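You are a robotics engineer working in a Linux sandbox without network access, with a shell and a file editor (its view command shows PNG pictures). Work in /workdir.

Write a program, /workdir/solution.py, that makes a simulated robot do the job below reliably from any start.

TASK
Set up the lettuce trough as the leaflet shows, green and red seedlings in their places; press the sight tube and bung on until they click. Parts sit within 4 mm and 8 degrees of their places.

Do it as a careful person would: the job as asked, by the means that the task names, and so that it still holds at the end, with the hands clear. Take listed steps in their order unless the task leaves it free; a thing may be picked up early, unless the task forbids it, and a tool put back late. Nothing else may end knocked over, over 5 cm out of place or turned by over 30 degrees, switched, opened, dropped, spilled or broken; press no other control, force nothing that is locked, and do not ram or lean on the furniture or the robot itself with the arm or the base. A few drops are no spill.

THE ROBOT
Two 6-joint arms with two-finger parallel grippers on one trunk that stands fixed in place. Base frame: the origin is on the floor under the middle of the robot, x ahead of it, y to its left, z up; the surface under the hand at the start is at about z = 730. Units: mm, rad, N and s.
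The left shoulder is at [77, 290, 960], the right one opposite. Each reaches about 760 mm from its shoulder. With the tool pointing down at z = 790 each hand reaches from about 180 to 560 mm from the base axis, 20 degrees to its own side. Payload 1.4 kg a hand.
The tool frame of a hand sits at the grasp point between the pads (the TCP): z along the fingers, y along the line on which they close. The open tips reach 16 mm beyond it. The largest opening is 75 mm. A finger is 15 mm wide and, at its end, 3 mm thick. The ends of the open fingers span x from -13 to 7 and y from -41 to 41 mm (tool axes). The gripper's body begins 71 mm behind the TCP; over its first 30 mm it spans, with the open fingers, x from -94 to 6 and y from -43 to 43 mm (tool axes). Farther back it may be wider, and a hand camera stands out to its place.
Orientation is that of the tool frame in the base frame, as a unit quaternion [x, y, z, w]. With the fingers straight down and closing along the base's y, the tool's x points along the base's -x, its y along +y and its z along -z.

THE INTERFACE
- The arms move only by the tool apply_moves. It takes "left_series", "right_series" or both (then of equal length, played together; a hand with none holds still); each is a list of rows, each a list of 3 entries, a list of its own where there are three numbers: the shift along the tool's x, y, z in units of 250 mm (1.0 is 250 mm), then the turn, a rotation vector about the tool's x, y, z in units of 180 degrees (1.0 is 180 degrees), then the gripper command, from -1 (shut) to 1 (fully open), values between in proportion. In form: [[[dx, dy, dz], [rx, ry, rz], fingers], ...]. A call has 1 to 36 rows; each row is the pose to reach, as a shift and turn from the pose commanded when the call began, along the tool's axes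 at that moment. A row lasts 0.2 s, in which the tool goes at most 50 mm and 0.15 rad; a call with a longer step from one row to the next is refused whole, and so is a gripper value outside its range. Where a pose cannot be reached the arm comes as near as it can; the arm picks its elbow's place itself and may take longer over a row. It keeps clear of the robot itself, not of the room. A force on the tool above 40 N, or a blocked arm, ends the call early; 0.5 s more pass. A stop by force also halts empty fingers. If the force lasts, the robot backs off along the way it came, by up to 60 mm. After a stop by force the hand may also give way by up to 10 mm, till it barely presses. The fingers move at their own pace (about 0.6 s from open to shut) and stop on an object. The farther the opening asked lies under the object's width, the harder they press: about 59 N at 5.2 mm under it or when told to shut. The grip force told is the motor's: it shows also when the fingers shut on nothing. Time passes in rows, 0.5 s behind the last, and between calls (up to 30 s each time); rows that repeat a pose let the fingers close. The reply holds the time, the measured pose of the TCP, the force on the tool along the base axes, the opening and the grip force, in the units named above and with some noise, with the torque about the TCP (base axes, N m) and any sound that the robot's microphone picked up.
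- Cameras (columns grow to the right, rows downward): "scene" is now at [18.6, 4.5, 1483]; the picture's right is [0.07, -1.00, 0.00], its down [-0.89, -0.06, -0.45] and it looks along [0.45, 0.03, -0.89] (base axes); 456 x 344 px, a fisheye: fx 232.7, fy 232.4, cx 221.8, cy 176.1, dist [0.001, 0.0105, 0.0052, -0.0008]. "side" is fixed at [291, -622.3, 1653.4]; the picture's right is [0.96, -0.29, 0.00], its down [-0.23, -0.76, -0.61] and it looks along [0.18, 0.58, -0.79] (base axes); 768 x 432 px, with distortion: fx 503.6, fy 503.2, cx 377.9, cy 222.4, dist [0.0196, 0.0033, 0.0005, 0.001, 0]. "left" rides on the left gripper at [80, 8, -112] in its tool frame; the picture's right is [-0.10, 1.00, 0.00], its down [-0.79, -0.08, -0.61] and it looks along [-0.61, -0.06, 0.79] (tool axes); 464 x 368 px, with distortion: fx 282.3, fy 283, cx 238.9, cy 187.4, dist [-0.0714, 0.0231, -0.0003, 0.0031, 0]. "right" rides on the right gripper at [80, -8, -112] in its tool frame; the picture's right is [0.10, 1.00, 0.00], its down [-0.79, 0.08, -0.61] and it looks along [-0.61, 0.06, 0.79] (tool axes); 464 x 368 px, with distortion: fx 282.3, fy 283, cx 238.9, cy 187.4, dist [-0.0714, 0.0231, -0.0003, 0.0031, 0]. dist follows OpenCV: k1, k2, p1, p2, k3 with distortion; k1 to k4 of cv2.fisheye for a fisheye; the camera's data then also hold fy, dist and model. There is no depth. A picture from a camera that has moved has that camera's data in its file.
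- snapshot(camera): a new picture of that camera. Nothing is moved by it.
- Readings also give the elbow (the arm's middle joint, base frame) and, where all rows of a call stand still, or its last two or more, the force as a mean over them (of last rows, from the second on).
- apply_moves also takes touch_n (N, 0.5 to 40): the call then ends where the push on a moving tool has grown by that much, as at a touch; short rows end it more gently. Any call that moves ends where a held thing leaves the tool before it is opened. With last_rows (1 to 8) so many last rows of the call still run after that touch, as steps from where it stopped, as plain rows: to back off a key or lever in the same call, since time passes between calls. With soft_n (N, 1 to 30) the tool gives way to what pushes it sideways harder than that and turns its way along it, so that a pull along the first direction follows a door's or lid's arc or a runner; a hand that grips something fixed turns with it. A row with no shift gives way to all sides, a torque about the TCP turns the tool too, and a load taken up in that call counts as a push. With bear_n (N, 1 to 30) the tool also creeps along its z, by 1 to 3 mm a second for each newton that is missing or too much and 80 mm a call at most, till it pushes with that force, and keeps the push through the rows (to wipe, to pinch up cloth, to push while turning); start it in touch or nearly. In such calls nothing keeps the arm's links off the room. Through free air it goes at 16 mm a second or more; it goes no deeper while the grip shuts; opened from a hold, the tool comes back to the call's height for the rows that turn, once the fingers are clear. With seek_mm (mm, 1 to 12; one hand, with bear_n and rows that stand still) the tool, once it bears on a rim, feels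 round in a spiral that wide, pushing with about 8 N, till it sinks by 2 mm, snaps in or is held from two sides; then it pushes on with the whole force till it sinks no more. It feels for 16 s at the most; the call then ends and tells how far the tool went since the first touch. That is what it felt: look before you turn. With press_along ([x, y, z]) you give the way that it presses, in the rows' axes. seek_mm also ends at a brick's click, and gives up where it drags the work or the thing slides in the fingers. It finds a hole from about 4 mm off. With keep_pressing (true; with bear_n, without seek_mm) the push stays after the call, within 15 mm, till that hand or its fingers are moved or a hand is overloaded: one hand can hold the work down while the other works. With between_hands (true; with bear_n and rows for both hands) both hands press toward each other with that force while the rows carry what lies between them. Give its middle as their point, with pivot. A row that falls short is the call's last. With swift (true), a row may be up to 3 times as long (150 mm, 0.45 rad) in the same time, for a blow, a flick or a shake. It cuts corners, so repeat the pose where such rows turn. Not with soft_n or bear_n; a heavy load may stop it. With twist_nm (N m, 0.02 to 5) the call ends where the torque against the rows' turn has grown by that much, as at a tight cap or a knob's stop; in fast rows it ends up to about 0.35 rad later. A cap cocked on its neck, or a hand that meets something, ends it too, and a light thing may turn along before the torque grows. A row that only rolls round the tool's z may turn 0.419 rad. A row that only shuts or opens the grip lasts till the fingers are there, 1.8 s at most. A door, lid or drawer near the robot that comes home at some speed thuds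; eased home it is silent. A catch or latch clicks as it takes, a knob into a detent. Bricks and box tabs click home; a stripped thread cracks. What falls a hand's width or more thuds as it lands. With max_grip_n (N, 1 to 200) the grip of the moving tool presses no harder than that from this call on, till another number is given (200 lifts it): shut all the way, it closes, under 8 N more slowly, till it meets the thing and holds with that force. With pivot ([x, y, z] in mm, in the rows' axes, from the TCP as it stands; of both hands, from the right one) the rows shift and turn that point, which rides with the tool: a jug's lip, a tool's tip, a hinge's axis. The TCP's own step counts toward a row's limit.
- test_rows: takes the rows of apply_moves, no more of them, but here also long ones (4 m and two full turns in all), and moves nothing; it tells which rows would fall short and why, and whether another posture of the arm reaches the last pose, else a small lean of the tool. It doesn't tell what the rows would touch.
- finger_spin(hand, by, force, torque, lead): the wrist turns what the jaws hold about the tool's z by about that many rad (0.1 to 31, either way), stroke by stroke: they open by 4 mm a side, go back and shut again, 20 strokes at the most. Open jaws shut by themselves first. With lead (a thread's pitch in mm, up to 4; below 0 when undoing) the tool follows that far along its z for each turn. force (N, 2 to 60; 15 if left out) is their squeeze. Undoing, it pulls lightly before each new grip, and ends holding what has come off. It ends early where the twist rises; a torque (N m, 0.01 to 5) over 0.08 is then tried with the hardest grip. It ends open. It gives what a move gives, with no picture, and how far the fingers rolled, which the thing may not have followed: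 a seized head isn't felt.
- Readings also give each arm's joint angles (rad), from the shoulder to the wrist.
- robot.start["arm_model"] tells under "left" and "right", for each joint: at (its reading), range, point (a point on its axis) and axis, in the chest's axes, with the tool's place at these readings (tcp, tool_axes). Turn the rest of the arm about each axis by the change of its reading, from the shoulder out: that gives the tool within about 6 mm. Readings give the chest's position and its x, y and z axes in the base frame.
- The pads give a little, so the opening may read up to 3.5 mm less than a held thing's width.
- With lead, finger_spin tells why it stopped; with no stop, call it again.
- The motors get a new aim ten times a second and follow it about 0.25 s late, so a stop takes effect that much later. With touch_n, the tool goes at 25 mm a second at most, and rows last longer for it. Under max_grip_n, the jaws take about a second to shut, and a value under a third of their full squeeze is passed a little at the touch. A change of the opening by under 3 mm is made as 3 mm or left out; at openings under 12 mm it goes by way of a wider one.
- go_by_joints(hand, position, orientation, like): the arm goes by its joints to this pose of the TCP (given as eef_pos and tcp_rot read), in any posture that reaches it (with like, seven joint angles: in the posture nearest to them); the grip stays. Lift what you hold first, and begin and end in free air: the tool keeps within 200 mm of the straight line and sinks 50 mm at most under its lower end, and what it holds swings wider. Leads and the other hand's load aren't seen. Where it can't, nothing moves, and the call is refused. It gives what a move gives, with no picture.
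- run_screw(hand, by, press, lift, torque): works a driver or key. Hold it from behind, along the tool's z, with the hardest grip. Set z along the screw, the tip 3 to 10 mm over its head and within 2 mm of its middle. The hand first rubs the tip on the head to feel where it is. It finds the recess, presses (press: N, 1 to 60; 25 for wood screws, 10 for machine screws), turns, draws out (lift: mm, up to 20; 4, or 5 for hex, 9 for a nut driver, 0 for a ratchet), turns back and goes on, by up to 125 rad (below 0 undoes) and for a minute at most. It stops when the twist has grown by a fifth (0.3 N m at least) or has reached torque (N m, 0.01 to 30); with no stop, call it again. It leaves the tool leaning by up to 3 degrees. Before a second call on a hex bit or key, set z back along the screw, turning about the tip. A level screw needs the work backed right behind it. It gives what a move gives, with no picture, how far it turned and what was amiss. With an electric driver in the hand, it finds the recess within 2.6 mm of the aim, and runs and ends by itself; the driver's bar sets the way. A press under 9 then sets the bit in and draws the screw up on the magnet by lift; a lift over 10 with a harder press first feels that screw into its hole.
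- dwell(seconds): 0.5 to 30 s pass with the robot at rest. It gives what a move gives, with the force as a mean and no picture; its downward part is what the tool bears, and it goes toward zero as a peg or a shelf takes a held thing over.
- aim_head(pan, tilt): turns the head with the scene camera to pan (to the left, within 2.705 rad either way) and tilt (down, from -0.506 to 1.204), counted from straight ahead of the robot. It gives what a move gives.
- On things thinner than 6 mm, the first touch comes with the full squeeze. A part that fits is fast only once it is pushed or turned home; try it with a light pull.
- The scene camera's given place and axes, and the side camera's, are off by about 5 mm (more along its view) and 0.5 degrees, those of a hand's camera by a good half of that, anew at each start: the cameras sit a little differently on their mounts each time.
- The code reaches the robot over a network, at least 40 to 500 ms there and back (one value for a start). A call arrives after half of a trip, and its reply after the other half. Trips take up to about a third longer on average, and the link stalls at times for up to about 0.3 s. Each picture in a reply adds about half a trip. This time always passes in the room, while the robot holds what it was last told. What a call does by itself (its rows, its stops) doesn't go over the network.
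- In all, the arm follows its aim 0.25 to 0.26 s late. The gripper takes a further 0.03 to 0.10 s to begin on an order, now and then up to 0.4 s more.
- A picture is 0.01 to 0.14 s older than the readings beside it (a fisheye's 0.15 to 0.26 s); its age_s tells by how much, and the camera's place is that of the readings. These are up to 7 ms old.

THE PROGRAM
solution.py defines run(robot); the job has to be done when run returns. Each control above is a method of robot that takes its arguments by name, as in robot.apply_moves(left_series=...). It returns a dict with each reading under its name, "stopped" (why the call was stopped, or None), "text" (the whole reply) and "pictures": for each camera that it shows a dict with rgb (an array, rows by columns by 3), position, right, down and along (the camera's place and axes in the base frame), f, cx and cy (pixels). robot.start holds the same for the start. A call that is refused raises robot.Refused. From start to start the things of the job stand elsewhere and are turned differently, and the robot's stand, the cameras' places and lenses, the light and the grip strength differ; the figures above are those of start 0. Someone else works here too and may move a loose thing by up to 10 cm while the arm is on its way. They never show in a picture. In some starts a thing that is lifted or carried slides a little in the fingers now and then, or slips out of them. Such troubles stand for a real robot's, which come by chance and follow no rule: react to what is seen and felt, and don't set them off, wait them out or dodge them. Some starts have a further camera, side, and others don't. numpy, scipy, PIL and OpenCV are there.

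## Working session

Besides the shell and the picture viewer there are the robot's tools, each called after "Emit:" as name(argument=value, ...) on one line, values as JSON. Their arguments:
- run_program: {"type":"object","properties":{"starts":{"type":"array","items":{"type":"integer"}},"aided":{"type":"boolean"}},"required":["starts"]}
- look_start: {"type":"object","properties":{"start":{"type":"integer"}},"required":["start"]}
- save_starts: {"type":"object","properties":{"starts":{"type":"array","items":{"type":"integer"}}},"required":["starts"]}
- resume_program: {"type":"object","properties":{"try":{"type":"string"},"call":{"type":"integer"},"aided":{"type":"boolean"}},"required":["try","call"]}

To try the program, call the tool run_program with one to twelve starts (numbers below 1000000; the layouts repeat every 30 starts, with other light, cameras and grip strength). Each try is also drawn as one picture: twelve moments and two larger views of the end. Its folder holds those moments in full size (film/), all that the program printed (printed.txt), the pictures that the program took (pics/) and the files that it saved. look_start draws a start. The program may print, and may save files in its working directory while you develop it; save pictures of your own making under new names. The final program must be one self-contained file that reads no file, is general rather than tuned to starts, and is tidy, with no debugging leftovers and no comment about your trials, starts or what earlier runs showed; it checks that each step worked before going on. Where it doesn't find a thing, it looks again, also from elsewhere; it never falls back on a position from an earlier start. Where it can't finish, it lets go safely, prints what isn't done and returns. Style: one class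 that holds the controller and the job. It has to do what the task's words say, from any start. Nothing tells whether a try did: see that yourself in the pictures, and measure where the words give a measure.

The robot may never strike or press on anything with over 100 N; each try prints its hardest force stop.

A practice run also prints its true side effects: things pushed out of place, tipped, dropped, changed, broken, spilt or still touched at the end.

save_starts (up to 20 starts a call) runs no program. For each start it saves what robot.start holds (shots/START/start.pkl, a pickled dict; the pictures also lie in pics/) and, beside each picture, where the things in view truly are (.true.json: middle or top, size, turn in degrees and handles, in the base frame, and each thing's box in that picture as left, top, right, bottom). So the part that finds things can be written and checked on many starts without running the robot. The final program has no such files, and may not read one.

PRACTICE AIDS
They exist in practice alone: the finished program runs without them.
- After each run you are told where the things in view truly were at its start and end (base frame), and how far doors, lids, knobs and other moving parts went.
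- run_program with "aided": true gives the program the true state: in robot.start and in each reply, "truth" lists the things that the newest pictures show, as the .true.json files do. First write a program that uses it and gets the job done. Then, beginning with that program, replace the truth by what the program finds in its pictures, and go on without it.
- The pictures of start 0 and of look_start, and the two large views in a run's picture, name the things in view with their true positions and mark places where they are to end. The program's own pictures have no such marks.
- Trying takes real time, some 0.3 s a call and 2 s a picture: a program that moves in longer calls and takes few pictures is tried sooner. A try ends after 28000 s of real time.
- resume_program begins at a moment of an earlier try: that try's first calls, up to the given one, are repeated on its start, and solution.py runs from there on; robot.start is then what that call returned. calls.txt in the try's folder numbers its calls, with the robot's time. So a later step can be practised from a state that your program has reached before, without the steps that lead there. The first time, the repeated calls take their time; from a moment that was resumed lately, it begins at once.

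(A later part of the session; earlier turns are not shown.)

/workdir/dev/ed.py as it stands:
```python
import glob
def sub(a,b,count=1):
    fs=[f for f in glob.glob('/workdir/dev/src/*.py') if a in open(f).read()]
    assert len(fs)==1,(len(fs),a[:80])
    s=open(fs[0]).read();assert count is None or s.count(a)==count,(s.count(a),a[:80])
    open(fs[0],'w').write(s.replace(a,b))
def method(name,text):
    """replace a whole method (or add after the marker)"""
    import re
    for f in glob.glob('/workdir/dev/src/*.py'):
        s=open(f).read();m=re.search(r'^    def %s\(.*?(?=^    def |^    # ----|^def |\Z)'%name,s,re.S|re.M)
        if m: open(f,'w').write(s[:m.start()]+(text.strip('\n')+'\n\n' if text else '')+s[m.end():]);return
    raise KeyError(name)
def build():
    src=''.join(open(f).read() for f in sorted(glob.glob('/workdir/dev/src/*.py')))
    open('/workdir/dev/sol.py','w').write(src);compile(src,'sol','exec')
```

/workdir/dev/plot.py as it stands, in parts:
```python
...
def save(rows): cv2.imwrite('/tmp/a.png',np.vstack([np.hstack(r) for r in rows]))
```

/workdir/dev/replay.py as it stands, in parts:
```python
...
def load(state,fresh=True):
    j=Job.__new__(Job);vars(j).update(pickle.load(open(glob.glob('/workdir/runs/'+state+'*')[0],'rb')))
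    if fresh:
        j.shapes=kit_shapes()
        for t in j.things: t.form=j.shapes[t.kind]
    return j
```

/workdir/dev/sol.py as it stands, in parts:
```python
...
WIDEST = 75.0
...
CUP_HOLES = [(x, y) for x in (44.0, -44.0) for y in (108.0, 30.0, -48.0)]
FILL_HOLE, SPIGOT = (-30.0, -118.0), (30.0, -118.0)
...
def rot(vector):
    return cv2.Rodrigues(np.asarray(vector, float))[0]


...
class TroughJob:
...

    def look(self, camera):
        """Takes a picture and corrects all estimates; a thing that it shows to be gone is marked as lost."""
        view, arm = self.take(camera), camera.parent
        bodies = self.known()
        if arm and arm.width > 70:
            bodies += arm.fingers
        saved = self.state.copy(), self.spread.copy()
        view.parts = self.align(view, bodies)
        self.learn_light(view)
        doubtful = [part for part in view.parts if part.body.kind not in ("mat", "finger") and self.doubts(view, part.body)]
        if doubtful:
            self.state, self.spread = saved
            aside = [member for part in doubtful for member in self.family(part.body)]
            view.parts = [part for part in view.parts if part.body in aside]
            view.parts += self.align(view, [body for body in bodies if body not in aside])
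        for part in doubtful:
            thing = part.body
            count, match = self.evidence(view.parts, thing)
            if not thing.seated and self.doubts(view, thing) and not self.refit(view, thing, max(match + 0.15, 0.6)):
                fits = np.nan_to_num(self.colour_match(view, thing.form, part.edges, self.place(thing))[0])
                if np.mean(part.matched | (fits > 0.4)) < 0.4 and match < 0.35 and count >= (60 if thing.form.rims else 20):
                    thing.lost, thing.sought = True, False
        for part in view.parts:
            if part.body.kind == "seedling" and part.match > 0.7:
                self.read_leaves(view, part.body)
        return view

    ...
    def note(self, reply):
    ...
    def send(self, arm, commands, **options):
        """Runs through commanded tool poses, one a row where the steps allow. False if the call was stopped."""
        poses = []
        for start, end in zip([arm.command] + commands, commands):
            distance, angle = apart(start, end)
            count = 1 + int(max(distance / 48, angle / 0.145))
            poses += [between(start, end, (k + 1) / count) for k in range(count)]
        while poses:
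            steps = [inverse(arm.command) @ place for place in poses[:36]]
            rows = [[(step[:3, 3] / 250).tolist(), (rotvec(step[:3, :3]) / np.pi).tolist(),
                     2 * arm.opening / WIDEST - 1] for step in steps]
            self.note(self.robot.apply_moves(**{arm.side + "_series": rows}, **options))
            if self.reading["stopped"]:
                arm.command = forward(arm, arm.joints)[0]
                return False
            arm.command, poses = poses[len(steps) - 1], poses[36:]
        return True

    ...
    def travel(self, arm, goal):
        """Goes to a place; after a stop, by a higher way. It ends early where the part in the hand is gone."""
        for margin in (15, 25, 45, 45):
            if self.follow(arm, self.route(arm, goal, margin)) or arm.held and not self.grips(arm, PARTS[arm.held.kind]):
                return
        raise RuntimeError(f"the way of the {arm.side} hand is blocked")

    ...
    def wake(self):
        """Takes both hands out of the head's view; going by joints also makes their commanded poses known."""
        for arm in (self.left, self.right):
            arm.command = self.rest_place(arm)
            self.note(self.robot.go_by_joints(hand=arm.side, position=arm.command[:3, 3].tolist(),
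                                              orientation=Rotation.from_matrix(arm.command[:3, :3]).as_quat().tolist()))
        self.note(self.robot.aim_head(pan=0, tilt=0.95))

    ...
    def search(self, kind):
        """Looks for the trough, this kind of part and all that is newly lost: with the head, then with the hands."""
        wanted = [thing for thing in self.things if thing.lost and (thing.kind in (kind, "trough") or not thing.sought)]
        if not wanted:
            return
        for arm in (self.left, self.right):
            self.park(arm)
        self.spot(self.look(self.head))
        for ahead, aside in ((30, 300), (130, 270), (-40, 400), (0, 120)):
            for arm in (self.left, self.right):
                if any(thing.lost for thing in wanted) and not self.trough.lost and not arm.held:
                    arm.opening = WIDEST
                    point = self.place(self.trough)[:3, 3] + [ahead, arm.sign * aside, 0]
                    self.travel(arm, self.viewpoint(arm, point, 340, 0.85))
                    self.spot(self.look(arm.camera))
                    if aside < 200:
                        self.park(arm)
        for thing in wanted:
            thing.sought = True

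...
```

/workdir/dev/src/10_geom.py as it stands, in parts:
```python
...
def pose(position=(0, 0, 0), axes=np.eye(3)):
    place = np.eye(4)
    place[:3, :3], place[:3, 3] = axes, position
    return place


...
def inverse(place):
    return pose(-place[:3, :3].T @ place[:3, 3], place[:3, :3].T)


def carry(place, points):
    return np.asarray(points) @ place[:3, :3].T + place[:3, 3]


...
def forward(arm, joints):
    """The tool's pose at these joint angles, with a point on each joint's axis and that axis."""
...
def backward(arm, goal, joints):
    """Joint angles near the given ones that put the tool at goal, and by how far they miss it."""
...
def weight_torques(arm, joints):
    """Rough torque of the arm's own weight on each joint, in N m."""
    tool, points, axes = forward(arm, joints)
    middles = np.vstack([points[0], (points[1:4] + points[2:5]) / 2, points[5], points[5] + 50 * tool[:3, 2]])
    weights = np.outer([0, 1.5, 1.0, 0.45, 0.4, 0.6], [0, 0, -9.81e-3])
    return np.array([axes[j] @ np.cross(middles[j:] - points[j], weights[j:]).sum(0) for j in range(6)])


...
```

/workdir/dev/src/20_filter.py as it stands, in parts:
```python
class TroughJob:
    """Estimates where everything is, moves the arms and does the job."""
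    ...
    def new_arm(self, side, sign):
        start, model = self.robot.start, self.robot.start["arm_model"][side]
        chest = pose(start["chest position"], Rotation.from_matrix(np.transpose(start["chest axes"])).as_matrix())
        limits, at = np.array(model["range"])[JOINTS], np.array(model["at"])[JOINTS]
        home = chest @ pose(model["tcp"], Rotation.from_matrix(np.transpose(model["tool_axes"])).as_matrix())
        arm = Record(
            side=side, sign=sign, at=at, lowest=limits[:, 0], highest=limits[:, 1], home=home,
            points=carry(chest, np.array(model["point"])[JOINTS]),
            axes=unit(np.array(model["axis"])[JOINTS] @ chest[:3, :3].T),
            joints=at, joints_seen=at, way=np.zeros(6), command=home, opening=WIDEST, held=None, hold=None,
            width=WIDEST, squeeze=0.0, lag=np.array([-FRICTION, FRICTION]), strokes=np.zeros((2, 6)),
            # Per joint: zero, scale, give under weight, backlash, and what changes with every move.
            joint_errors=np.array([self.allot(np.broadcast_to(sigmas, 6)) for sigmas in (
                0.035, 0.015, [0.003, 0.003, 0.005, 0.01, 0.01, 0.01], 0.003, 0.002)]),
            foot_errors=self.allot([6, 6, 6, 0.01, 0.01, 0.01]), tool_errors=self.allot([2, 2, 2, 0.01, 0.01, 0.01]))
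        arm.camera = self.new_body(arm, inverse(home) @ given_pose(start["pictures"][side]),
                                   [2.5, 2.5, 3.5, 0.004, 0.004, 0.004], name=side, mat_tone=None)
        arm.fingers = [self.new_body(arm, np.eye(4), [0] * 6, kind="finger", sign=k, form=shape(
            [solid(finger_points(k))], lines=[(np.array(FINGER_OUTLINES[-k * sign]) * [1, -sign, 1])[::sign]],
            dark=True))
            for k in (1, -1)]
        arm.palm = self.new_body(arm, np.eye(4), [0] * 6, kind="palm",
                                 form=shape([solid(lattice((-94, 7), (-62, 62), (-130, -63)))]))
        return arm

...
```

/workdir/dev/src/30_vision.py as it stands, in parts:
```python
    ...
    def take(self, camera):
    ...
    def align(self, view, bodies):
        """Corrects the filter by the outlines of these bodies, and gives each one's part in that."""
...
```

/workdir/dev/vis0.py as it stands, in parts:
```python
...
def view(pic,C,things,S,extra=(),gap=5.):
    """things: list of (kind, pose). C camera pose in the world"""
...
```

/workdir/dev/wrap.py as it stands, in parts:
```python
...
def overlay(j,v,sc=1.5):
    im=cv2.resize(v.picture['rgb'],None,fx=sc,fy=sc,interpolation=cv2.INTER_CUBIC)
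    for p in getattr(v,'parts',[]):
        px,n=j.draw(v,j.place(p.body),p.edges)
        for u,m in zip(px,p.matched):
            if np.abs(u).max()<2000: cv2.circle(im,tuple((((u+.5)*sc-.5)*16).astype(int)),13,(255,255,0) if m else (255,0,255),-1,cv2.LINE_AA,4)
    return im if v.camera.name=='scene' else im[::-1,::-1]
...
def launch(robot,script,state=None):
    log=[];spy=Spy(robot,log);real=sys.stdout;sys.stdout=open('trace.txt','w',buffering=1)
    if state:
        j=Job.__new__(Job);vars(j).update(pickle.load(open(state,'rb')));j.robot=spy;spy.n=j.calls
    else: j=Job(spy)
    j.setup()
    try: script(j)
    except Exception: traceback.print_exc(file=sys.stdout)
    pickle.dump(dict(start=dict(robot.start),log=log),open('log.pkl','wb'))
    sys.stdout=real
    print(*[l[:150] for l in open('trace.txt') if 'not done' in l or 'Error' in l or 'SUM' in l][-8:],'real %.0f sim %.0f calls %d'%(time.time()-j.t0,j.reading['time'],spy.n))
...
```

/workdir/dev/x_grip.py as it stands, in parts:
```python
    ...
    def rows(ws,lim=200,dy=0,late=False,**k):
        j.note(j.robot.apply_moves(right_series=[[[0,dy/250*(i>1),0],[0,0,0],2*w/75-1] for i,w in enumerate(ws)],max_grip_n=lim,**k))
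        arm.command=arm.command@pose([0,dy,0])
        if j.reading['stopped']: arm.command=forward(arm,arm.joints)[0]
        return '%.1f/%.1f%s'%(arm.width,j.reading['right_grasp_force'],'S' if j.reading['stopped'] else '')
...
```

```bash
cd /workdir/dev; ls ../shots | tr '\n' ' '; cat > /tmp/e.py <<'E'
import sys;sys.path.insert(0,'/workdir/dev')
from ed import *
sub("""[2.5, 2.5, 3.5, 0.004, 0.004, 0.004], name=side, mat_tone=None)""","""[3.5, 3.5, 6, 0.004, 0.004, 0.004], name=side, mat_tone=None)""")
sub("""width=WIDEST, squeeze=0.0,""","""width=WIDEST, squeeze=0.0, sighted=False,""")
sub("""    def look(self, camera):""","""    def sight_fingers(self, view):
        \"\"\"Finds out how a hand's camera sits on its mount, from the outlines of both open fingers.\"\"\"
        arm, saved = view.camera.parent, (self.state.copy(), self.spread.copy())
        arm.sighted = sum(part.match > 0.75 for part in self.align(view, arm.fingers)) == 2
        if not arm.sighted:
            self.state, self.spread = saved

    def look(self, camera):""")
sub("""        if arm and arm.width > 70:
            bodies += arm.fingers
""","""        if arm and not arm.sighted and not arm.held:
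            self.sight_fingers(view)
        if arm and arm.sighted and arm.width > 70:
            bodies += arm.fingers
""")
build()
E
python3 /tmp/e.py; cat > t_fing.py <<'E'
from wrap import *
import glob
class R:
    def snapshot(s,camera): return s.start
for f in sorted(glob.glob('/workdir/shots/*/start.pkl'),key=lambda f:int(f.split('/')[-2])):
    r=R();r.start=pickle.load(open(f,'rb'));j=TroughJob(r);out=f.split('/')[-2]
    for arm in (j.left,j.right):
        t=time.time();v=j.take(arm.camera);ps=j.align(v,arm.fingers)
        out+='  %s %s %s'%(arm.side,' '.join('%.2f'%p.match for p in ps),j.state[arm.camera.slots][:3])+(' BAD' if min(p.match for p in ps)<.75 else '')
    print(out,'%.1f'%(time.time()-t))
E
python3 t_fing.py
```

```text
0 1 10 11 12 13 14 15 16 17 18 19 2 20 21 22 23 24 25 26 27 28 29 3 30 31 32 33 34 35 36 37 38 39 4 5 6 7 8 9 0  left 0.94 0.87 [-1.  -1.1 -3.2]  right 0.79 1.00 [ 0.3 -0.6  4.6] 0.2
1  left 0.91 0.95 [ 0.7 -0.1  0.7]  right 0.61 1.00 [ 1.6 -1.4 -0.1] BAD 0.2
2  left 1.00 0.78 [ 1.4 -2.6  3.2]  right 0.87 1.00 [-2.6 -1.2 -1.4] 0.2
3  left 1.00 0.94 [ 0.1 -0.5 -1.9]  right 0.75 1.00 [1.5 0.8 0.9] 0.2
4  left 1.00 0.78 [-1.2  1.1 -1.2]  right 0.84 0.97 [ 2.1  2.7 -2.4] 0.2
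5  left 0.77 0.81 [-4.   0.9 -0.6]  right 0.79 1.00 [ 1.5  0.7 -1.6] 0.2
6  left 1.00 0.91 [-2.6 -0.2  1.1]  right 0.85 0.98 [-0.2  2.7 -3.7] 0.2
7  left 0.89 0.84 [-1.   3.9 -0.4]  right 0.67 1.00 [-1.3 -3.8  0.7] BAD 0.2
8  left 1.00 0.71 [-1.9  2.2 -2.2] BAD  right 0.91 1.00 [2.1 0.9 0. ] 0.2
9  left 0.74 0.56 [ 2.7 -1.1  9.2] BAD  right 1.00 0.79 [ 0.  -3.4  0.6] 0.2
10  left 1.00 0.94 [ 0.8 -1.2 -0.9]  right 0.75 0.96 [-0.5 -3.3 -0.9] 0.2
11  left 1.00 0.35 [-2.  -0.8  5. ] BAD  right 0.68 0.98 [-2.5 -0.9 -4.1] BAD 0.2
12  left 0.98 0.74 [-3.7 -2.8  2.7] BAD  right 0.91 1.00 [-2.9  1.   1.4] 0.2
13  left 0.89 0.71 [-1.2  1.3 -0.9] BAD  right 0.95 0.98 [-0.5 -0.3 -2.2] 0.2
14  left 1.00 0.92 [ 1.8  1.4 -0.9]  right 0.85 0.98 [ 1.2  0.3 -9.5] 0.2
15  left 0.98 0.83 [-4.9  1.2 -0.8]  right 0.92 1.00 [ 1.6  0.3 -1.6] 0.2
16  left 0.99 0.79 [ 0.9 -4.4 -2.7]  right 0.84 1.00 [ 0.3  0.1 -2.6] 0.2
17  left 0.98 0.87 [-0.2  4.7 -6.4]  right 0.78 1.00 [-1.8  2.2  2. ] 0.2
18  left 1.00 0.69 [-1.9  0.9  1. ] BAD  right 0.85 0.97 [ 2.6 -2.6  1.6] 0.2
19  left 0.81 0.89 [-2.2 -2.5  3.8]  right 0.87 1.00 [ 0.4 -0.2 -1.4] 0.2
20  left 0.82 0.92 [-0.7  0.2 -1.4]  right 0.77 1.00 [ 1.3 -0.4  0. ] 0.2
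21  left 1.00 0.69 [ 1.7 -1.3  2. ] BAD  right 0.76 1.00 [0.5 3.  4.1] 0.2
22  left 0.99 0.92 [ 1.5 -0.5  3.7]  right 0.85 1.00 [-0.7  0.6 -3.5] 0.2
23  left 1.00 0.66 [ 0.7  1.2 -5.8] BAD  right 0.83 1.00 [ 2.6 -1.5  2.2] 0.2
24  left 0.78 0.82 [ 0.4 -3.6  1.5]  right 0.90 1.00 [-3.7 -2.6 -2.9] 0.2
25  left 0.85 0.92 [ 1.9  1.6 -0.7]  right 0.97 0.84 [-2.9  0.2  3.6] 0.2
26  left 0.97 0.71 [ 2.5 -1.   3.2] BAD  right 0.74 1.00 [0.2 0.1 4.4] BAD 0.2
27  left 1.00 0.80 [-1.4 -2.1  0.2]  right 0.83 1.00 [-2.5  1.9 -1.3] 0.2
28  left 0.80 0.79 [ 1.2  0.1 -3.6]  right 0.88 1.00 [ 1.   1.  -0.6] 0.2
29  left 1.00 0.62 [ 0.1  2.  -1.8] BAD  right 0.84 1.00 [ 1.3  0.1 -2.6] 0.2
30  left 0.99 0.38 [ 4.1 -0.3 -1.9] BAD  right 0.77 0.87 [-2.  -1.1  3.7] 0.2
31  left 0.92 0.94 [-1.8 -3.4 -1.4]  right 0.66 1.00 [ 1.5 -2.2 -5.5] BAD 0.1
32  left 1.00 0.48 [ 1.   1.3 -0.3] BAD  right 0.73 0.89 [ 2.5  4.6 -2.7] BAD 0.2
33  left 1.00 0.92 [-1.6 -0.6  3.2]  right 0.83 0.99 [-0.8 -1.7 -1.3] 0.2
34  left 0.88 0.88 [2.7 3.3 4.3]  right 0.78 1.00 [ 0.2 -0.5 -3.5] 0.2
35  left 1.00 0.73 [-0.4 -2.9  3.5] BAD  right 0.72 1.00 [4.2 0.4 0.9] BAD 0.1
36  left 1.00 0.85 [-1.1 -1.2 -6.8]  right 1.00 1.00 [-0.9  0.8 -0.2] 0.1
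37  left 0.63 0.83 [ 2.3 -1.3 -1.5] BAD  right 0.76 1.00 [-1.1  0.5 -2.9] 0.2
38  left 1.00 0.61 [ 0.7 -2.8 -1. ] BAD  right 0.97 0.95 [-1.4  0.1 -2.5] 0.2
39  left 0.98 0.70 [-1.3  2.  -6.1] BAD  right 0.89 1.00 [-0.2 -0.6 -3.2] 0.2
```

```bash
cd /workdir/dev; cat > /tmp/t3.py <<'E'
import sys;sys.path.insert(0,'/workdir/dev')
from wrap import *
class R:
    def snapshot(s,camera): return s.start
ims=[]
for n,side in ((9,'left'),(11,'left'),(30,'left'),(32,'left'),(1,'right'),(31,'right')):
    r=R();r.start=pickle.load(open(f'/workdir/shots/{n}/start.pkl','rb'));j=TroughJob(r);arm=getattr(j,side)
    v=j.take(arm.camera);v.parts=j.align(v,arm.fingers);ims.append(overlay(j,v,1.8)[:460])
Image.fromarray(np.vstack([np.hstack(ims[k:k+2]) for k in (0,2,4)])).save('/tmp/a.png')
E
python3 /tmp/t3.py
```

```text
(no output)
```

View /tmp/a.png

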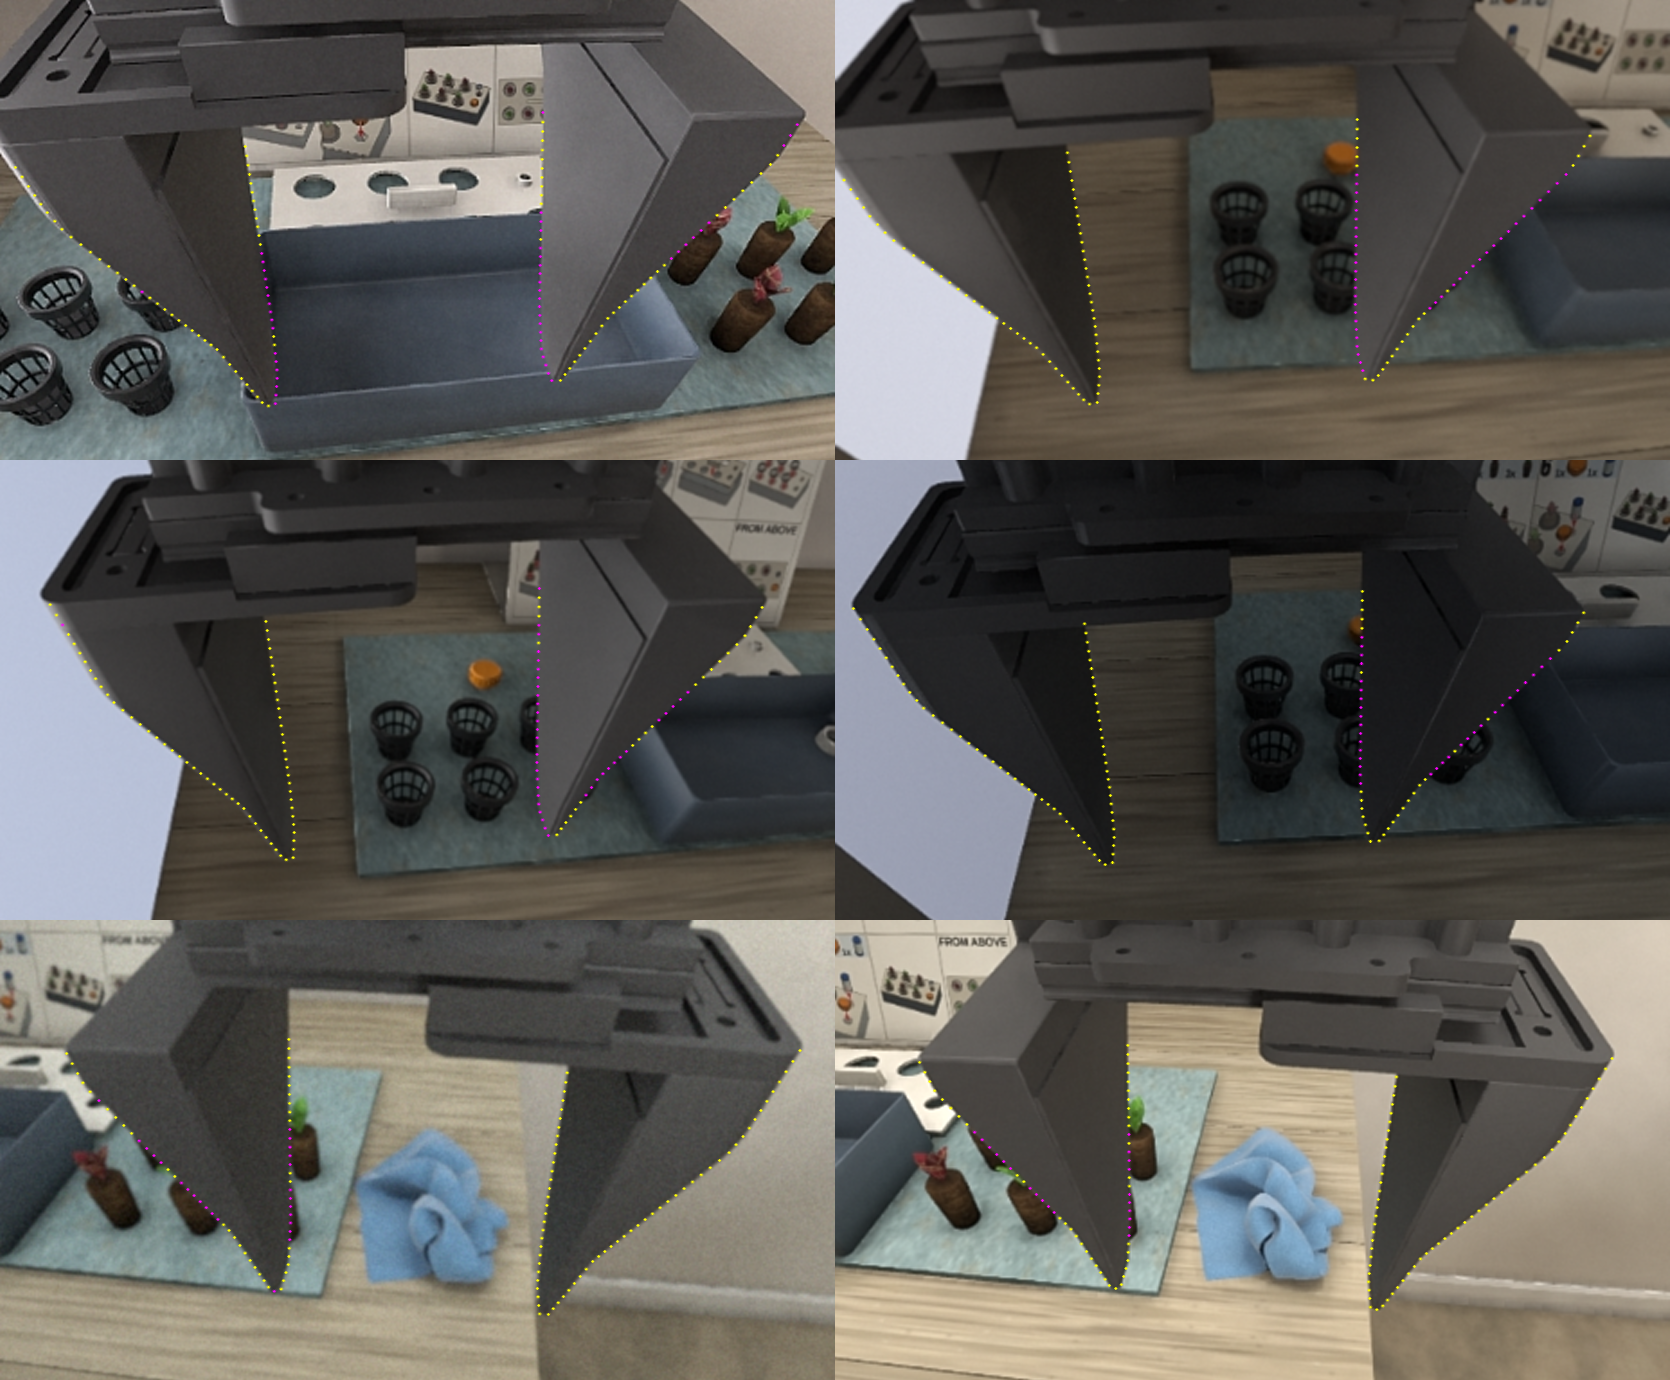

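```bash
cd /workdir/dev; cat > /tmp/e.py <<'E'
import sys;sys.path.insert(0,'/workdir/dev')
from ed import *
sub("""        arm.sighted = sum(part.match > 0.75 for part in self.align(view, arm.fingers)) == 2
""","""        matches = [part.match for part in self.align(view, arm.fingers)]
        arm.sighted = sum(matches) > 1.5 and min(matches) > 0.6
""")
sub("""        self.note(self.robot.aim_head(pan=0, tilt=0.95))""","""            self.look(arm.camera)
        self.note(self.robot.aim_head(pan=0, tilt=0.95))""")
build()
E
python3 /tmp/e.py; cat > t_gp0.py <<'E'
from wrap import *
import glob
out={}
for d in sorted(glob.glob('/workdir/runs/%s_start*'%sys.argv[1])):
    D=pickle.load(open(d+'/log.pkl','rb'))
    class R: start=D['start']
    j=TroughJob(R);arms={'left':j.left,'right':j.right};S={'left':[],'right':[]}
    for n,(name,kw,r) in enumerate(D['log'],1):
        if name=='go_by_joints':
            arms[kw['hand']].command=pose(kw['position'],Rotation.from_quat(kw['orientation']).as_matrix());j.note(r)
        if name!='apply_moves': continue
        side='left' if 'left_series' in kw else 'right';a=arms[side];rows=kw[side+'_series'];q0=a.joints
        P=[a.command@pose(np.array(x[0])*250,rot(np.array(x[1])*np.pi)) for x in rows]
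        j.note(r)
        a.command=forward(a,a.joints)[0] if r['stopped'] else P[-1]
        if r['stopped'] or len(rows)<5 or rows[-2]!=rows[-3] or rows[-1]==rows[-2]: continue
        Q=[a.joints]
        for p in P[::-1][:9]: Q.append(backward(a,p,Q[-1])[0])
        Q=np.array(Q[1:][::-1])
        S[side].append(dict(n=n,t=r['time'],q0=q0,q=a.joints,Q=Q,rows=len(rows),w=a.width,f=a.squeeze,g=weight_torques(a,a.joints),p=np.array(r[side+'_eef_pos'])))
    for s in S: out[d.split('/')[-1],s]=S[s]
pickle.dump(out,open('/tmp/lag%s.pkl'%sys.argv[1],'wb'))
E
python3 t_gp0.py 040; cat > /tmp/t4.py <<'E'
import pickle,numpy as np
np.set_printoptions(precision=0,suppress=True,linewidth=200)
O=pickle.load(open('/tmp/lag040.pkl','rb'))
for s in O['040_start6','left']:
    c=s['Q'][-2];lead=np.sign(np.round(c-s['Q'][-1],3))
    if s['n']<100 or s['n']>255: print(s['n'],'%2d'%s['rows'],s['p'],' '.join('%s%4.0f'%('.+-'[int(l)],1000*x) for l,x in zip(lead,c-s['q'])),'| q',s['q'].round(2).tolist(),'w',s['w'])
E
python3 /tmp/t4.py
```

```text
5 16 [404. 323. 903.] +   8 +  17 - -19 - -17 +   9 +  13 | q [-0.06, 0.26, 1.82, 0.82, 1.58, 0.02] w 75.0
9 12 [496. 294. 909.] +   7 +  18 - -14 +   7 +  15 +  12 | q [0.02, 0.6, 1.32, 0.98, 1.6, 0.06] w 75.0
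13 20 [246. 444. 982.] -  -9 - -12 +   7 +  14 +  11 - -15 | q [-0.55, -0.02, 1.84, 1.3, 1.6, -0.53] w 75.0
33 31 [648.  32. 835.] +   9 +  31 - -23 +  14 +  15 +  11 | q [0.49, 1.25, 0.58, 0.61, 1.92, 0.39] w 75.0
36  9 [644.  29. 830.] +   9 - -39 +  17 - -23 .  -1 +  11 | q [0.5, 1.22, 0.65, 0.56, 1.93, 0.41] w 75.0
39  9 [646.  28. 834.] +   8 - -39 +  19 - -23 .  -3 .   1 | q [0.5, 1.22, 0.65, 0.56, 1.93, 0.41] w 75.0
42  9 [645.  29. 834.] +   9 - -28 +  -8 -  -9 .  -1 +  16 | q [0.5, 1.2, 0.68, 0.54, 1.93, 0.4] w 75.0
45  9 [646.  28. 835.] +   9 - -31 +  -2 -  -8 +  15 +  10 | q [0.5, 1.21, 0.67, 0.54, 1.92, 0.41] w 75.0
48  8 [646.  27. 780.] .  -0 +  31 +   8 - -25 +  10 .  -2 | q [0.5, 1.27, 0.76, 0.39, 1.93, 0.41] w 75.0
52  8 [647.  27. 811.] .   1 - -45 - -40 +  -0 .  11 .   1 | q [0.5, 1.22, 0.74, 0.45, 1.93, 0.41] w 69.6
55 19 [476.  32. 881.] +   9 +   8 +   8 - -48 +  24 +  12 | q [0.68, 0.5, 1.75, 0.22, 2.04, 0.56] w 69.6
58  9 [474.  29. 877.] +  10 +  11 +   3 - -41 +  28 +  14 | q [0.69, 0.5, 1.76, 0.2, 2.04, 0.57] w 69.6
61  9 [474.  28. 878.] +   9 +  10 +  10 - -48 +  29 +  15 | q [0.69, 0.5, 1.75, 0.21, 2.04, 0.57] w 69.6
64  9 [474.  28. 877.] +  10 +  10 +   8 - -46 +  26 +  13 | q [0.69, 0.5, 1.76, 0.2, 2.05, 0.57] w 69.6
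67  9 [473.  28. 878.] +   8 +   9 +  11 - -49 +  24 +  14 | q [0.69, 0.5, 1.75, 0.21, 2.05, 0.57] w 69.6
70  9 [473.  29. 877.] +   9 +  13 +   1 - -39 .  10 +  15 | q [0.69, 0.5, 1.76, 0.2, 2.05, 0.57] w 69.6
73  9 [472.  29. 843.] +   9 +  13 +   2 - -44 .  13 +  15 | q [0.69, 0.56, 1.81, 0.09, 2.05, 0.57] w 69.6
77  7 [471.  29. 878.] .   1 - -25 - -29 +  27 .   3 .   3 | q [0.69, 0.49, 1.77, 0.19, 2.05, 0.57] w 75.0
81 19 [456. 265. 821.] - -10 +  21 +   8 - -18 - -12 - -10 | q [0.14, 0.4, 2.06, 0.22, 1.82, 0.47] w 75.0
83 10 [456. 268. 786.] - -11 +  20 +  12 - -19 +  11 - -14 | q [0.14, 0.49, 2.1, 0.1, 1.83, 0.47] w 75.0
86  7 [457. 267. 818.] .   0 - -24 - -18 +  15 .   2 .   1 | q [0.14, 0.4, 2.06, 0.21, 1.83, 0.47] w 47.2
88 24 [513. -13. 872.] +   8 +  21 +  19 - -26 - -13 - -13 | q [0.61, 0.91, 0.96, 0.8, 1.61, 0.06] w 47.2
90  9 [518. -16. 868.] -  -9 +  31 +  -2 - -11 - -12 .   2 | q [0.61, 0.91, 0.99, 0.74, 1.6, 0.06] w 47.2
92  8 [519. -18. 838.] .  -1 +  26 +  14 - -18 - -15 .  -0 | q [0.61, 0.93, 1.07, 0.63, 1.61, 0.06] w 47.2
95  6 [519. -18. 870.] .  -0 - -29 - -21 +  20 .   1 .  -0 | q [0.61, 0.91, 0.99, 0.74, 1.61, 0.06] w 61.3
97 24 [461. 344. 821.] -  -8 +  19 +  17 - -27 +  12 +  10 | q [-0.09, 0.49, 1.86, 0.44, 1.68, 0.25] w 74.2
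99 10 [458. 344. 786.] - -10 +  23 +  10 - -20 +  15 - -14 | q [-0.09, 0.56, 1.92, 0.31, 1.68, 0.25] w 74.2
262 26 [634. 297. 803.] +   4 +  26 - -36 +  16 +  23 +   4 | q [0.01, 1.11, 0.85, 0.72, 1.6, 0.05] w 59.7
264 10 [634. 297. 767.] - -15 +  31 + -13 -  -8 +  21 - -20 | q [0.01, 1.15, 0.92, 0.6, 1.6, 0.05] w 59.7
266  9 [633. 298. 766.] - -16 +  28 +  -9 - -14 +  20 - -20 | q [0.01, 1.16, 0.91, 0.61, 1.6, 0.05] w 59.7
268  9 [634. 298. 767.] - -15 +  29 + -10 - -12 +  24 - -16 | q [0.01, 1.16, 0.91, 0.61, 1.6, 0.05] w 59.7
270  9 [634. 298. 767.] - -16 +  29 + -10 - -11 +  21 - -19 | q [0.01, 1.16, 0.91, 0.61, 1.6, 0.05] w 59.7
272  9 [634. 298. 767.] - -16 +  28 + -10 - -11 +  22 - -19 | q [0.01, 1.16, 0.91, 0.61, 1.6, 0.05] w 59.7
274  9 [635. 298. 767.] - -16 +  25 +  -6 - -10 +  23 - -17 | q [0.01, 1.16, 0.91, 0.61, 1.6, 0.04] w 59.7
276  9 [634. 298. 767.] - -16 +  28 + -11 - -11 +  21 - -17 | q [0.01, 1.16, 0.91, 0.61, 1.6, 0.04] w 59.7
279  7 [631. 296. 790.] .  -4 - -31 - -42 +  30 .   4 .  -2 | q [0.01, 1.12, 0.9, 0.67, 1.6, 0.05] w 34.9
281 33 [438. -90. 864.] +   4 +  25 +   7 - -23 +  26 +  -0 | q [0.8, 0.89, 1.03, 0.76, 1.59, 0.08] w 34.9
283  9 [441. -90. 853.] - -16 +  25 +  14 - -25 +  26 - -20 | q [0.8, 0.9, 1.05, 0.72, 1.59, 0.08] w 34.9
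285  9 [440. -90. 852.] - -15 +  28 +   7 - -21 +  28 - -21 | q [0.8, 0.9, 1.05, 0.72, 1.59, 0.08] w 34.9
287  9 [440. -91. 851.] - -15 +  21 +  16 - -26 +  28 - -20 | q [0.8, 0.91, 1.04, 0.73, 1.59, 0.08] w 34.9
289  9 [441. -90. 852.] - -15 +  29 +   6 - -18 +  30 - -18 | q [0.8, 0.91, 1.05, 0.73, 1.59, 0.07] w 34.9
291  9 [440. -91. 853.] - -16 +  23 +  21 - -30 +  32 - -18 | q [0.8, 0.91, 1.03, 0.74, 1.59, 0.07] w 34.9
293  9 [441. -90. 853.] - -15 +  29 +   7 - -20 +  30 - -18 | q [0.8, 0.91, 1.05, 0.73, 1.59, 0.07] w 34.9
295  9 [441. -90. 852.] - -15 +  24 +  15 - -24 +  32 - -18 | q [0.8, 0.91, 1.04, 0.73, 1.59, 0.07] w 34.9
297  6 [441. -91. 843.] .  -5 +  32 +  22 - -34 +  31 - -19 | q [0.8, 0.92, 1.06, 0.7, 1.6, 0.07] w 34.9
299 36 [440. -90. 843.] +   4 +  41 +  15 +  27 +  22 +   4 | q [0.8, 0.92, 1.06, 0.71, 1.6, 0.08] w 34.9
301  9 [440. -89. 851.] - -17 +  31 +   2 - -22 .   5 - -22 | q [0.8, 0.91, 1.04, 0.74, 1.61, 0.08] w 34.9
303  9 [441. -88. 852.] - -13 +  36 +  -4 - -14 .  10 - -20 | q [0.8, 0.9, 1.05, 0.73, 1.6, 0.08] w 34.9
305  9 [439. -89. 849.] - -16 +  25 +   5 - -24 +  29 - -20 | q [0.8, 0.92, 1.04, 0.74, 1.6, 0.07] w 34.9
307  9 [441. -91. 852.] - -16 +  26 +  12 - -23 +  28 - -22 | q [0.8, 0.91, 1.03, 0.74, 1.6, 0.08] w 34.9
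309  9 [442. -90. 852.] - -16 +  30 +   7 - -17 +  27 - -21 | q [0.8, 0.91, 1.04, 0.73, 1.6, 0.08] w 34.9
310  9 [439. -88. 863.] - -17 - -33 - -25 +  15 +  26 - -21 | q [0.8, 0.91, 1.0, 0.79, 1.6, 0.07] w 34.9
312  9 [442. -89. 852.] - -15 +  27 +  10 - -21 +  31 - -18 | q [0.8, 0.91, 1.03, 0.74, 1.6, 0.07] w 34.9
314  6 [442. -89. 837.] .  -4 +  25 +  16 - -28 +  26 .  -3 | q [0.8, 0.93, 1.06, 0.7, 1.6, 0.07] w 34.9
321  6 [441. -88. 863.] .  -2 - -29 - -17 +  11 .   6 .  -3 | q [0.8, 0.91, 1.0, 0.79, 1.6, 0.07] w 49.0
323 32 [244. 449. 978.] - -15 +   2 - -20 +   7 +  13 - -12 | q [-0.55, 0.02, 1.82, 1.32, 1.63, -0.53] w 66.0
```

```bash
cd /workdir/dev; grep -h TEXT ../runs/040_start*/trace.txt | sed -e 's/.*TEXT//' -e 's/row [0-9]*/row N/' | sort | uniq -c | sort -rn | cut -c1-330; cp /tmp/lag040.pkl /tmp/lagA.pkl; sed -i "s/^        a.command=forward(a,a.joints)\[0\] if r\['stopped'\] else P\[-1\]/        a.command=P[-1]\n        if r['stopped']:\n            for b in arms.values(): b.command=forward(b,b.joints)[0]/" t_gp0.py; python3 t_gp0.py 040; cat > /tmp/t5.py <<'E'
import pickle,numpy as np
np.set_printoptions(precision=0,suppress=True,linewidth=200)
A=pickle.load(open('/tmp/lagA.pkl','rb'));B=pickle.load(open('/tmp/lag040.pkl','rb'))
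for k in A:
    out=''
    for O in (A,B):
        S=O[k];c=np.array([s['Q'][-2]-s['q'] for s in S])*1000;L=np.array([np.sign(np.round(s['Q'][-2]-s['Q'][-1],3)) for s in S]);n=np.array([s['n'] for s in S])
        for j in (0,4,5):
            def m(sel): return np.median(c[sel,j]) if sel.any() else np.nan
            out+=' j%d %3.0f/%3.0f > %3.0f/%3.0f'%(j,m((n<150)&(L[:,j]>0)),m((n<150)&(L[:,j]<0)),m((n>230)&(L[:,j]>0)),m((n>230)&(L[:,j]<0)))
        out+='  ||'
    print(k[0][4:],k[1][0],out)
E
python3 /tmp/t5.py
```

```text
     14  ['stopped in row N (right hand): the held thing left the tool; the commanded pose is now the measured one']
      9  ['heard: snap']
      3  ['heard: snap', 'stopped in row N (right hand): the arm was blocked; the commanded pose is now the measured one']
      3  ['heard: snap', 'stopped in row N (left hand): the arm was blocked; the commanded pose is now the measured one']
start1 l  j0   8/ -7 >   8/ -9 j4  16/-13 >  13/-15 j5  12/-10 >  10/-12  || j0   8/ -7 >   8/ -9 j4  16/-13 >  13/-15 j5  12/-10 >  10/-12  ||
start1 r  j0   8/-11 >   6/-10 j4  14/-15 >  13/-16 j5   8/-10 >   8/-10  || j0   8/-11 >   6/-10 j4  14/-15 >  13/-16 j5   8/-10 >   8/-10  ||
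start12 l  j0   9/-10 >   3/-14 j4  12/-12 >  18/nan j5  10/-10 >   9/-16  || j0   9/-10 >   8/ -9 j4  12/-12 >  13/nan j5  10/-10 >  11/-11  ||
start12 r  j0   9/-11 >   8/-13 j4  12/-13 >  13/-11 j5  11/-14 >   7/-14  || j0   9/-11 >   8/-13 j4  12/-13 >  13/-11 j5  11/-14 >   7/-14  ||
start13 l  j0   9/-10 >   4/-15 j4  16/-12 >  20/nan j5   9/-11 >  10/-19  || j0   9/-10 >   9/ -9 j4  16/-12 >  15/nan j5   9/-11 >   9/-18  ||
start13 r  j0  10/ -9 >   7/-15 j4  11/-14 >  25/ -8 j5  14/-11 >   6/-20  || j0  10/ -9 >   8/ -9 j4  11/-14 >  14/ -8 j5  14/-11 >   9/-12  ||
start2 l  j0   9/ -9 >   9/-11 j4  14/-12 >  11/-14 j5  12/-12 >   9/-14  || j0   9/ -9 >   9/-11 j4  14/-12 >  11/-14 j5  12/-12 >   9/-14  ||
start2 r  j0   8/ -7 >   4/-13 j4  12/ -9 >  18/-10 j5  10/ -7 >   5/-15  || j0   8/ -7 >   8/ -8 j4  12/ -9 >  11/-10 j5  10/ -7 >  11/ -9  ||
start3 l  j0   8/ -8 >   7/ -9 j4  12/-10 >  19/nan j5  14/-12 >   3/-18  || j0   8/ -8 >   1/ -8 j4  12/-10 >  13/nan j5  14/-12 >   9/-14  ||
start3 r  j0   9/ -8 >   9/ -8 j4  11/-13 >  12/-13 j5  10/-10 >   8/-11  || j0   9/ -8 >   9/ -8 j4  11/-13 >  12/-13 j5  10/-10 >   8/-11  ||
start5 l  j0   9/ -9 >   8/-11 j4  13/-10 >  14/ -4 j5  12/ -9 >   9/-14  || j0   9/ -9 >   8/-11 j4  13/-10 >  10/ -8 j5  12/ -9 >  10/-13  ||
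start5 r  j0   8/-10 >   5/-14 j4  14/-15 >  25/-12 j5   9/ -9 >   3/-17  || j0   8/-10 >   9/ -9 j4  14/-15 >  16/-12 j5   9/ -9 >  11/ -8  ||
start6 l  j0   9/ -9 >   4/-16 j4  15/-13 >  26/nan j5  12/-11 >   4/-19  || j0   9/ -9 >  10/ -9 j4  15/-13 >  14/nan j5  12/-11 >   9/-11  ||
start6 r  j0   7/ -7 >   7/ -7 j4  11/-12 >  11/-12 j5  13/-12 >  13/-12  || j0   7/ -7 >   7/ -7 j4  11/-12 >  11/-12 j5  13/-12 >  13/-12  ||
start9 l  j0   8/ -6 >   5/-12 j4  15/-12 >  19/nan j5  10/ -8 >   3/-14  || j0   8/ -6 >   8/ -8 j4  15/-12 >  14/nan j5  10/ -8 >   9/ -9  ||
start9 r  j0  10/ -6 >   9/-10 j4  12/-15 >  11/-12 j5  13/-10 >  13/ -9  || j0  10/ -6 >   9/-10 j4  12/-15 >  11/-12 j5  13/-10 >  13/ -9  ||
```

```bash
cd /workdir/dev; cat > /tmp/e.py <<'E'
import sys;sys.path.insert(0,'/workdir/dev')
from ed import *
sub("""                arm.command = forward(arm, arm.joints)[0]
                return False""","""                for either in (self.left, self.right):
                    either.command = forward(either, either.joints)[0]
                return False""")
sub("for margin in (15, 25, 45, 45):","for margin in (30, 40, 55, 55):")
build()
E
python3 /tmp/e.py; python3 - <<'E'
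import pickle
L=pickle.load(open('/workdir/runs/040_start5/log.pkl','rb'))['log']
T=L[-1][2]['truth'];print(type(T))
T=T['things'] if isinstance(T,dict) else T
for t in T[:40]: print({k:v for k,v in t.items() if k not in('box','boxes')})
names=set()
for l in L:
    T=l[2].get('truth') or []
    T=T['things'] if isinstance(T,dict) else T
    names|={t['name'] for t in T}
print(names)
E
ls ../runs/040_start5
```

```text
<class 'list'>
{'name': 'lettuce trough', 'centre': [477.0, 31.0, 773.0], 'size': [300.0, 160.0, 68.0], 'yaw': -89.0, 'tilt': 0, 'foot_top_z': [739.0, 807.0]}
{'name': 'level float', 'centre': [510.0, -86.0, 787.0], 'size': [26.0, 26.0, 88.0], 'yaw': -74.0, 'tilt': 0, 'foot_top_z': [743.0, 831.0]}
{'name': 'trough lid', 'centre': [477.0, 32.0, 816.0], 'size': [304.0, 164.0, 33.0], 'yaw': -90.0, 'tilt': 0, 'foot_top_z': [800.0, 833.0]}
{'name': 'net cup', 'centre': [522.0, -17.0, 798.0], 'size': [51.0, 48.0, 45.0], 'yaw': -140.0, 'tilt': 0, 'foot_top_z': [776.0, 821.0]}
{'name': 'green lettuce seedling', 'centre': [520.0, 62.0, 818.0], 'size': [32.0, 32.0, 77.0], 'yaw': -55.0, 'tilt': 0, 'foot_top_z': [780.0, 857.0]}
{'name': 'net cup', 'centre': [522.0, 63.0, 798.0], 'size': [51.0, 48.0, 45.0], 'yaw': -132.0, 'tilt': 0, 'foot_top_z': [776.0, 821.0]}
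{'name': 'red lettuce seedling', 'centre': [520.0, 140.0, 818.0], 'size': [32.0, 32.0, 77.0], 'yaw': -10.0, 'tilt': 0, 'foot_top_z': [780.0, 857.0]}
{'name': 'net cup', 'centre': [521.0, 141.0, 798.0], 'size': [51.0, 48.0, 45.0], 'yaw': -127.0, 'tilt': 0, 'foot_top_z': [776.0, 821.0]}
{'name': 'green lettuce seedling', 'centre': [433.0, 141.0, 818.0], 'size': [32.0, 32.0, 77.0], 'yaw': 56.0, 'tilt': 0, 'foot_top_z': [780.0, 857.0]}
{'name': 'net cup', 'centre': [433.0, 63.0, 798.0], 'size': [51.0, 48.0, 45.0], 'yaw': -119.0, 'tilt': 0, 'foot_top_z': [776.0, 821.0]}
{'name': 'red lettuce seedling', 'centre': [435.0, 62.0, 818.0], 'size': [32.0, 32.0, 77.0], 'yaw': 116.0, 'tilt': 0, 'foot_top_z': [780.0, 857.0]}
{'name': 'net cup', 'centre': [433.0, -15.0, 798.0], 'size': [51.0, 48.0, 45.0], 'yaw': -150.0, 'tilt': 0, 'foot_top_z': [776.0, 821.0]}
{'name': 'green lettuce seedling', 'centre': [433.0, -17.0, 818.0], 'size': [32.0, 32.0, 77.0], 'yaw': 153.0, 'tilt': 0, 'foot_top_z': [780.0, 857.0]}
{'name': 'net cup', 'centre': [432.0, 140.0, 798.0], 'size': [51.0, 48.0, 45.0], 'yaw': -127.0, 'tilt': 0, 'foot_top_z': [776.0, 821.0]}
{'name': 'red lettuce seedling', 'centre': [521.0, -15.0, 818.0], 'size': [32.0, 32.0, 77.0], 'yaw': 180.0, 'tilt': 0, 'foot_top_z': [780.0, 857.0]}
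{'name': 'sight tube', 'centre': [507.0, -86.0, 834.0], 'size': [24.0, 24.0, 46.0], 'yaw': -79.0, 'tilt': 0, 'foot_top_z': [811.0, 857.0]}
{'lettuce trough', 'trough lid', 'sight tube', 'red lettuce seedling', 'green lettuce seedling', 'level float', 'net cup'}
calls.txt
film
film.png
log.pkl
ov
pics
printed.txt
s00_012.pkl
s01_029.pkl
s02_068.pkl
s03_085.pkl
s04_099.pkl
s04_101.pkl
s05_115.pkl
s06_129.pkl
s07_143.pkl
s08_157.pkl
s09_175.pkl
s10_190.pkl
s11_205.pkl
s12_220.pkl
s13_236.pkl
s14_251.pkl
s15_274.pkl
solution.py
trace.txt
```

```bash
cd /workdir/dev; python3 - <<'E'
s=open('wrap.py').read()
s=s.replace("""    pickle.dump(dict(start=dict(robot.start),log=log)""","""    if spy.truth:
        try: spy.snapshot(camera='scene');print('SUM',verdict(spy.truth))
        except Exception: traceback.print_exc(file=sys.stdout)
    pickle.dump(dict(start=dict(robot.start),log=log)""")
s+='''
def verdict(T):
    by=lambda w:[t for t in T if w in t['name']]
    lid,tr=by('lid')[0],by('lettuce trough')[0];yaw=np.radians((lid['yaw']+tr['yaw'])/2+90)
    ref=inverse(pose(np.array(lid['centre'])-[0,0,16],rot([0,0,yaw])));out=[]
    for w,spots,z in (('float',[SPIGOT],-13),('cup',CUP_HOLES,-2),('red',CUP_HOLES[::2],18),('green',CUP_HOLES[1::2],18),('tube',[SPIGOT],34),('bung',[FILL_HOLE],14)):
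        e=[min(np.linalg.norm(carry(ref,t['centre'])-[*p,z]) for p in spots) for t in by(w)]
        if e: out.append('%s%d %.1f/%d'%(w,len(e),max(e),max(t['tilt'] for t in by(w))))
    return 'lid %.1f/%d '%(np.linalg.norm(np.array(lid['centre'])-tr['centre']-[0,0,43]),lid['tilt'])+' '.join(out)
'''
open('wrap.py','w').write(s)
E
python3 - <<'E'
import sys;sys.path.insert(0,'/workdir/dev')
from wrap import *
import glob
for f in sorted(glob.glob('/workdir/runs/040_*/log.pkl')):
    L=pickle.load(open(f,'rb'))['log'];T=[l[2]['truth'] for l in L if l[2].get('truth')][-1]
    print(f[18:25],verdict(T))
E
cat stub.py; cmp stub.py ../solution.py; df -h /workdir | tail -1; du -sh ../runs
```

```text
start1/ lid 1.0/0 float1 1.0/0 cup6 1.4/0 red3 1.4/0 green3 1.4/0 tube1 0.0/0
start12 lid 1.4/0 float1 26.6/57 cup6 2.2/0 red3 2.2/0 green3 1.4/0 tube1 1.4/0
start13 lid 1.0/0 float1 2.0/0 cup6 1.8/0 red3 1.5/0 green3 2.0/0 tube1 0.5/0
start2/ lid 1.4/0 float1 1.4/0 cup6 1.4/0 red3 2.8/0 green3 2.2/0 tube1 1.0/0
start3/ lid 1.0/0 float1 1.0/0 cup6 2.0/0 red3 2.2/0 green3 2.8/0 tube1 0.0/0
start5/ lid 1.0/0 float1 2.0/0 cup6 1.5/0 red3 2.3/0 green3 1.7/0 tube1 1.1/0
start6/ lid 1.0/0 float1 3.0/0 cup6 2.0/0 red3 2.0/0 green3 1.0/0 tube1 1.4/0
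start9/ lid 1.4/0 float1 1.5/0 cup6 2.0/0 red3 1.8/0 green3 2.3/0 tube1 1.2/0
import sys
sys.path.insert(0,'/workdir/dev')
from wrap import *
def run(robot): launch(robot,lambda j:j.run())
/dev/vda        252G  4.6G   77G   6% /
3.0G	../runs
```

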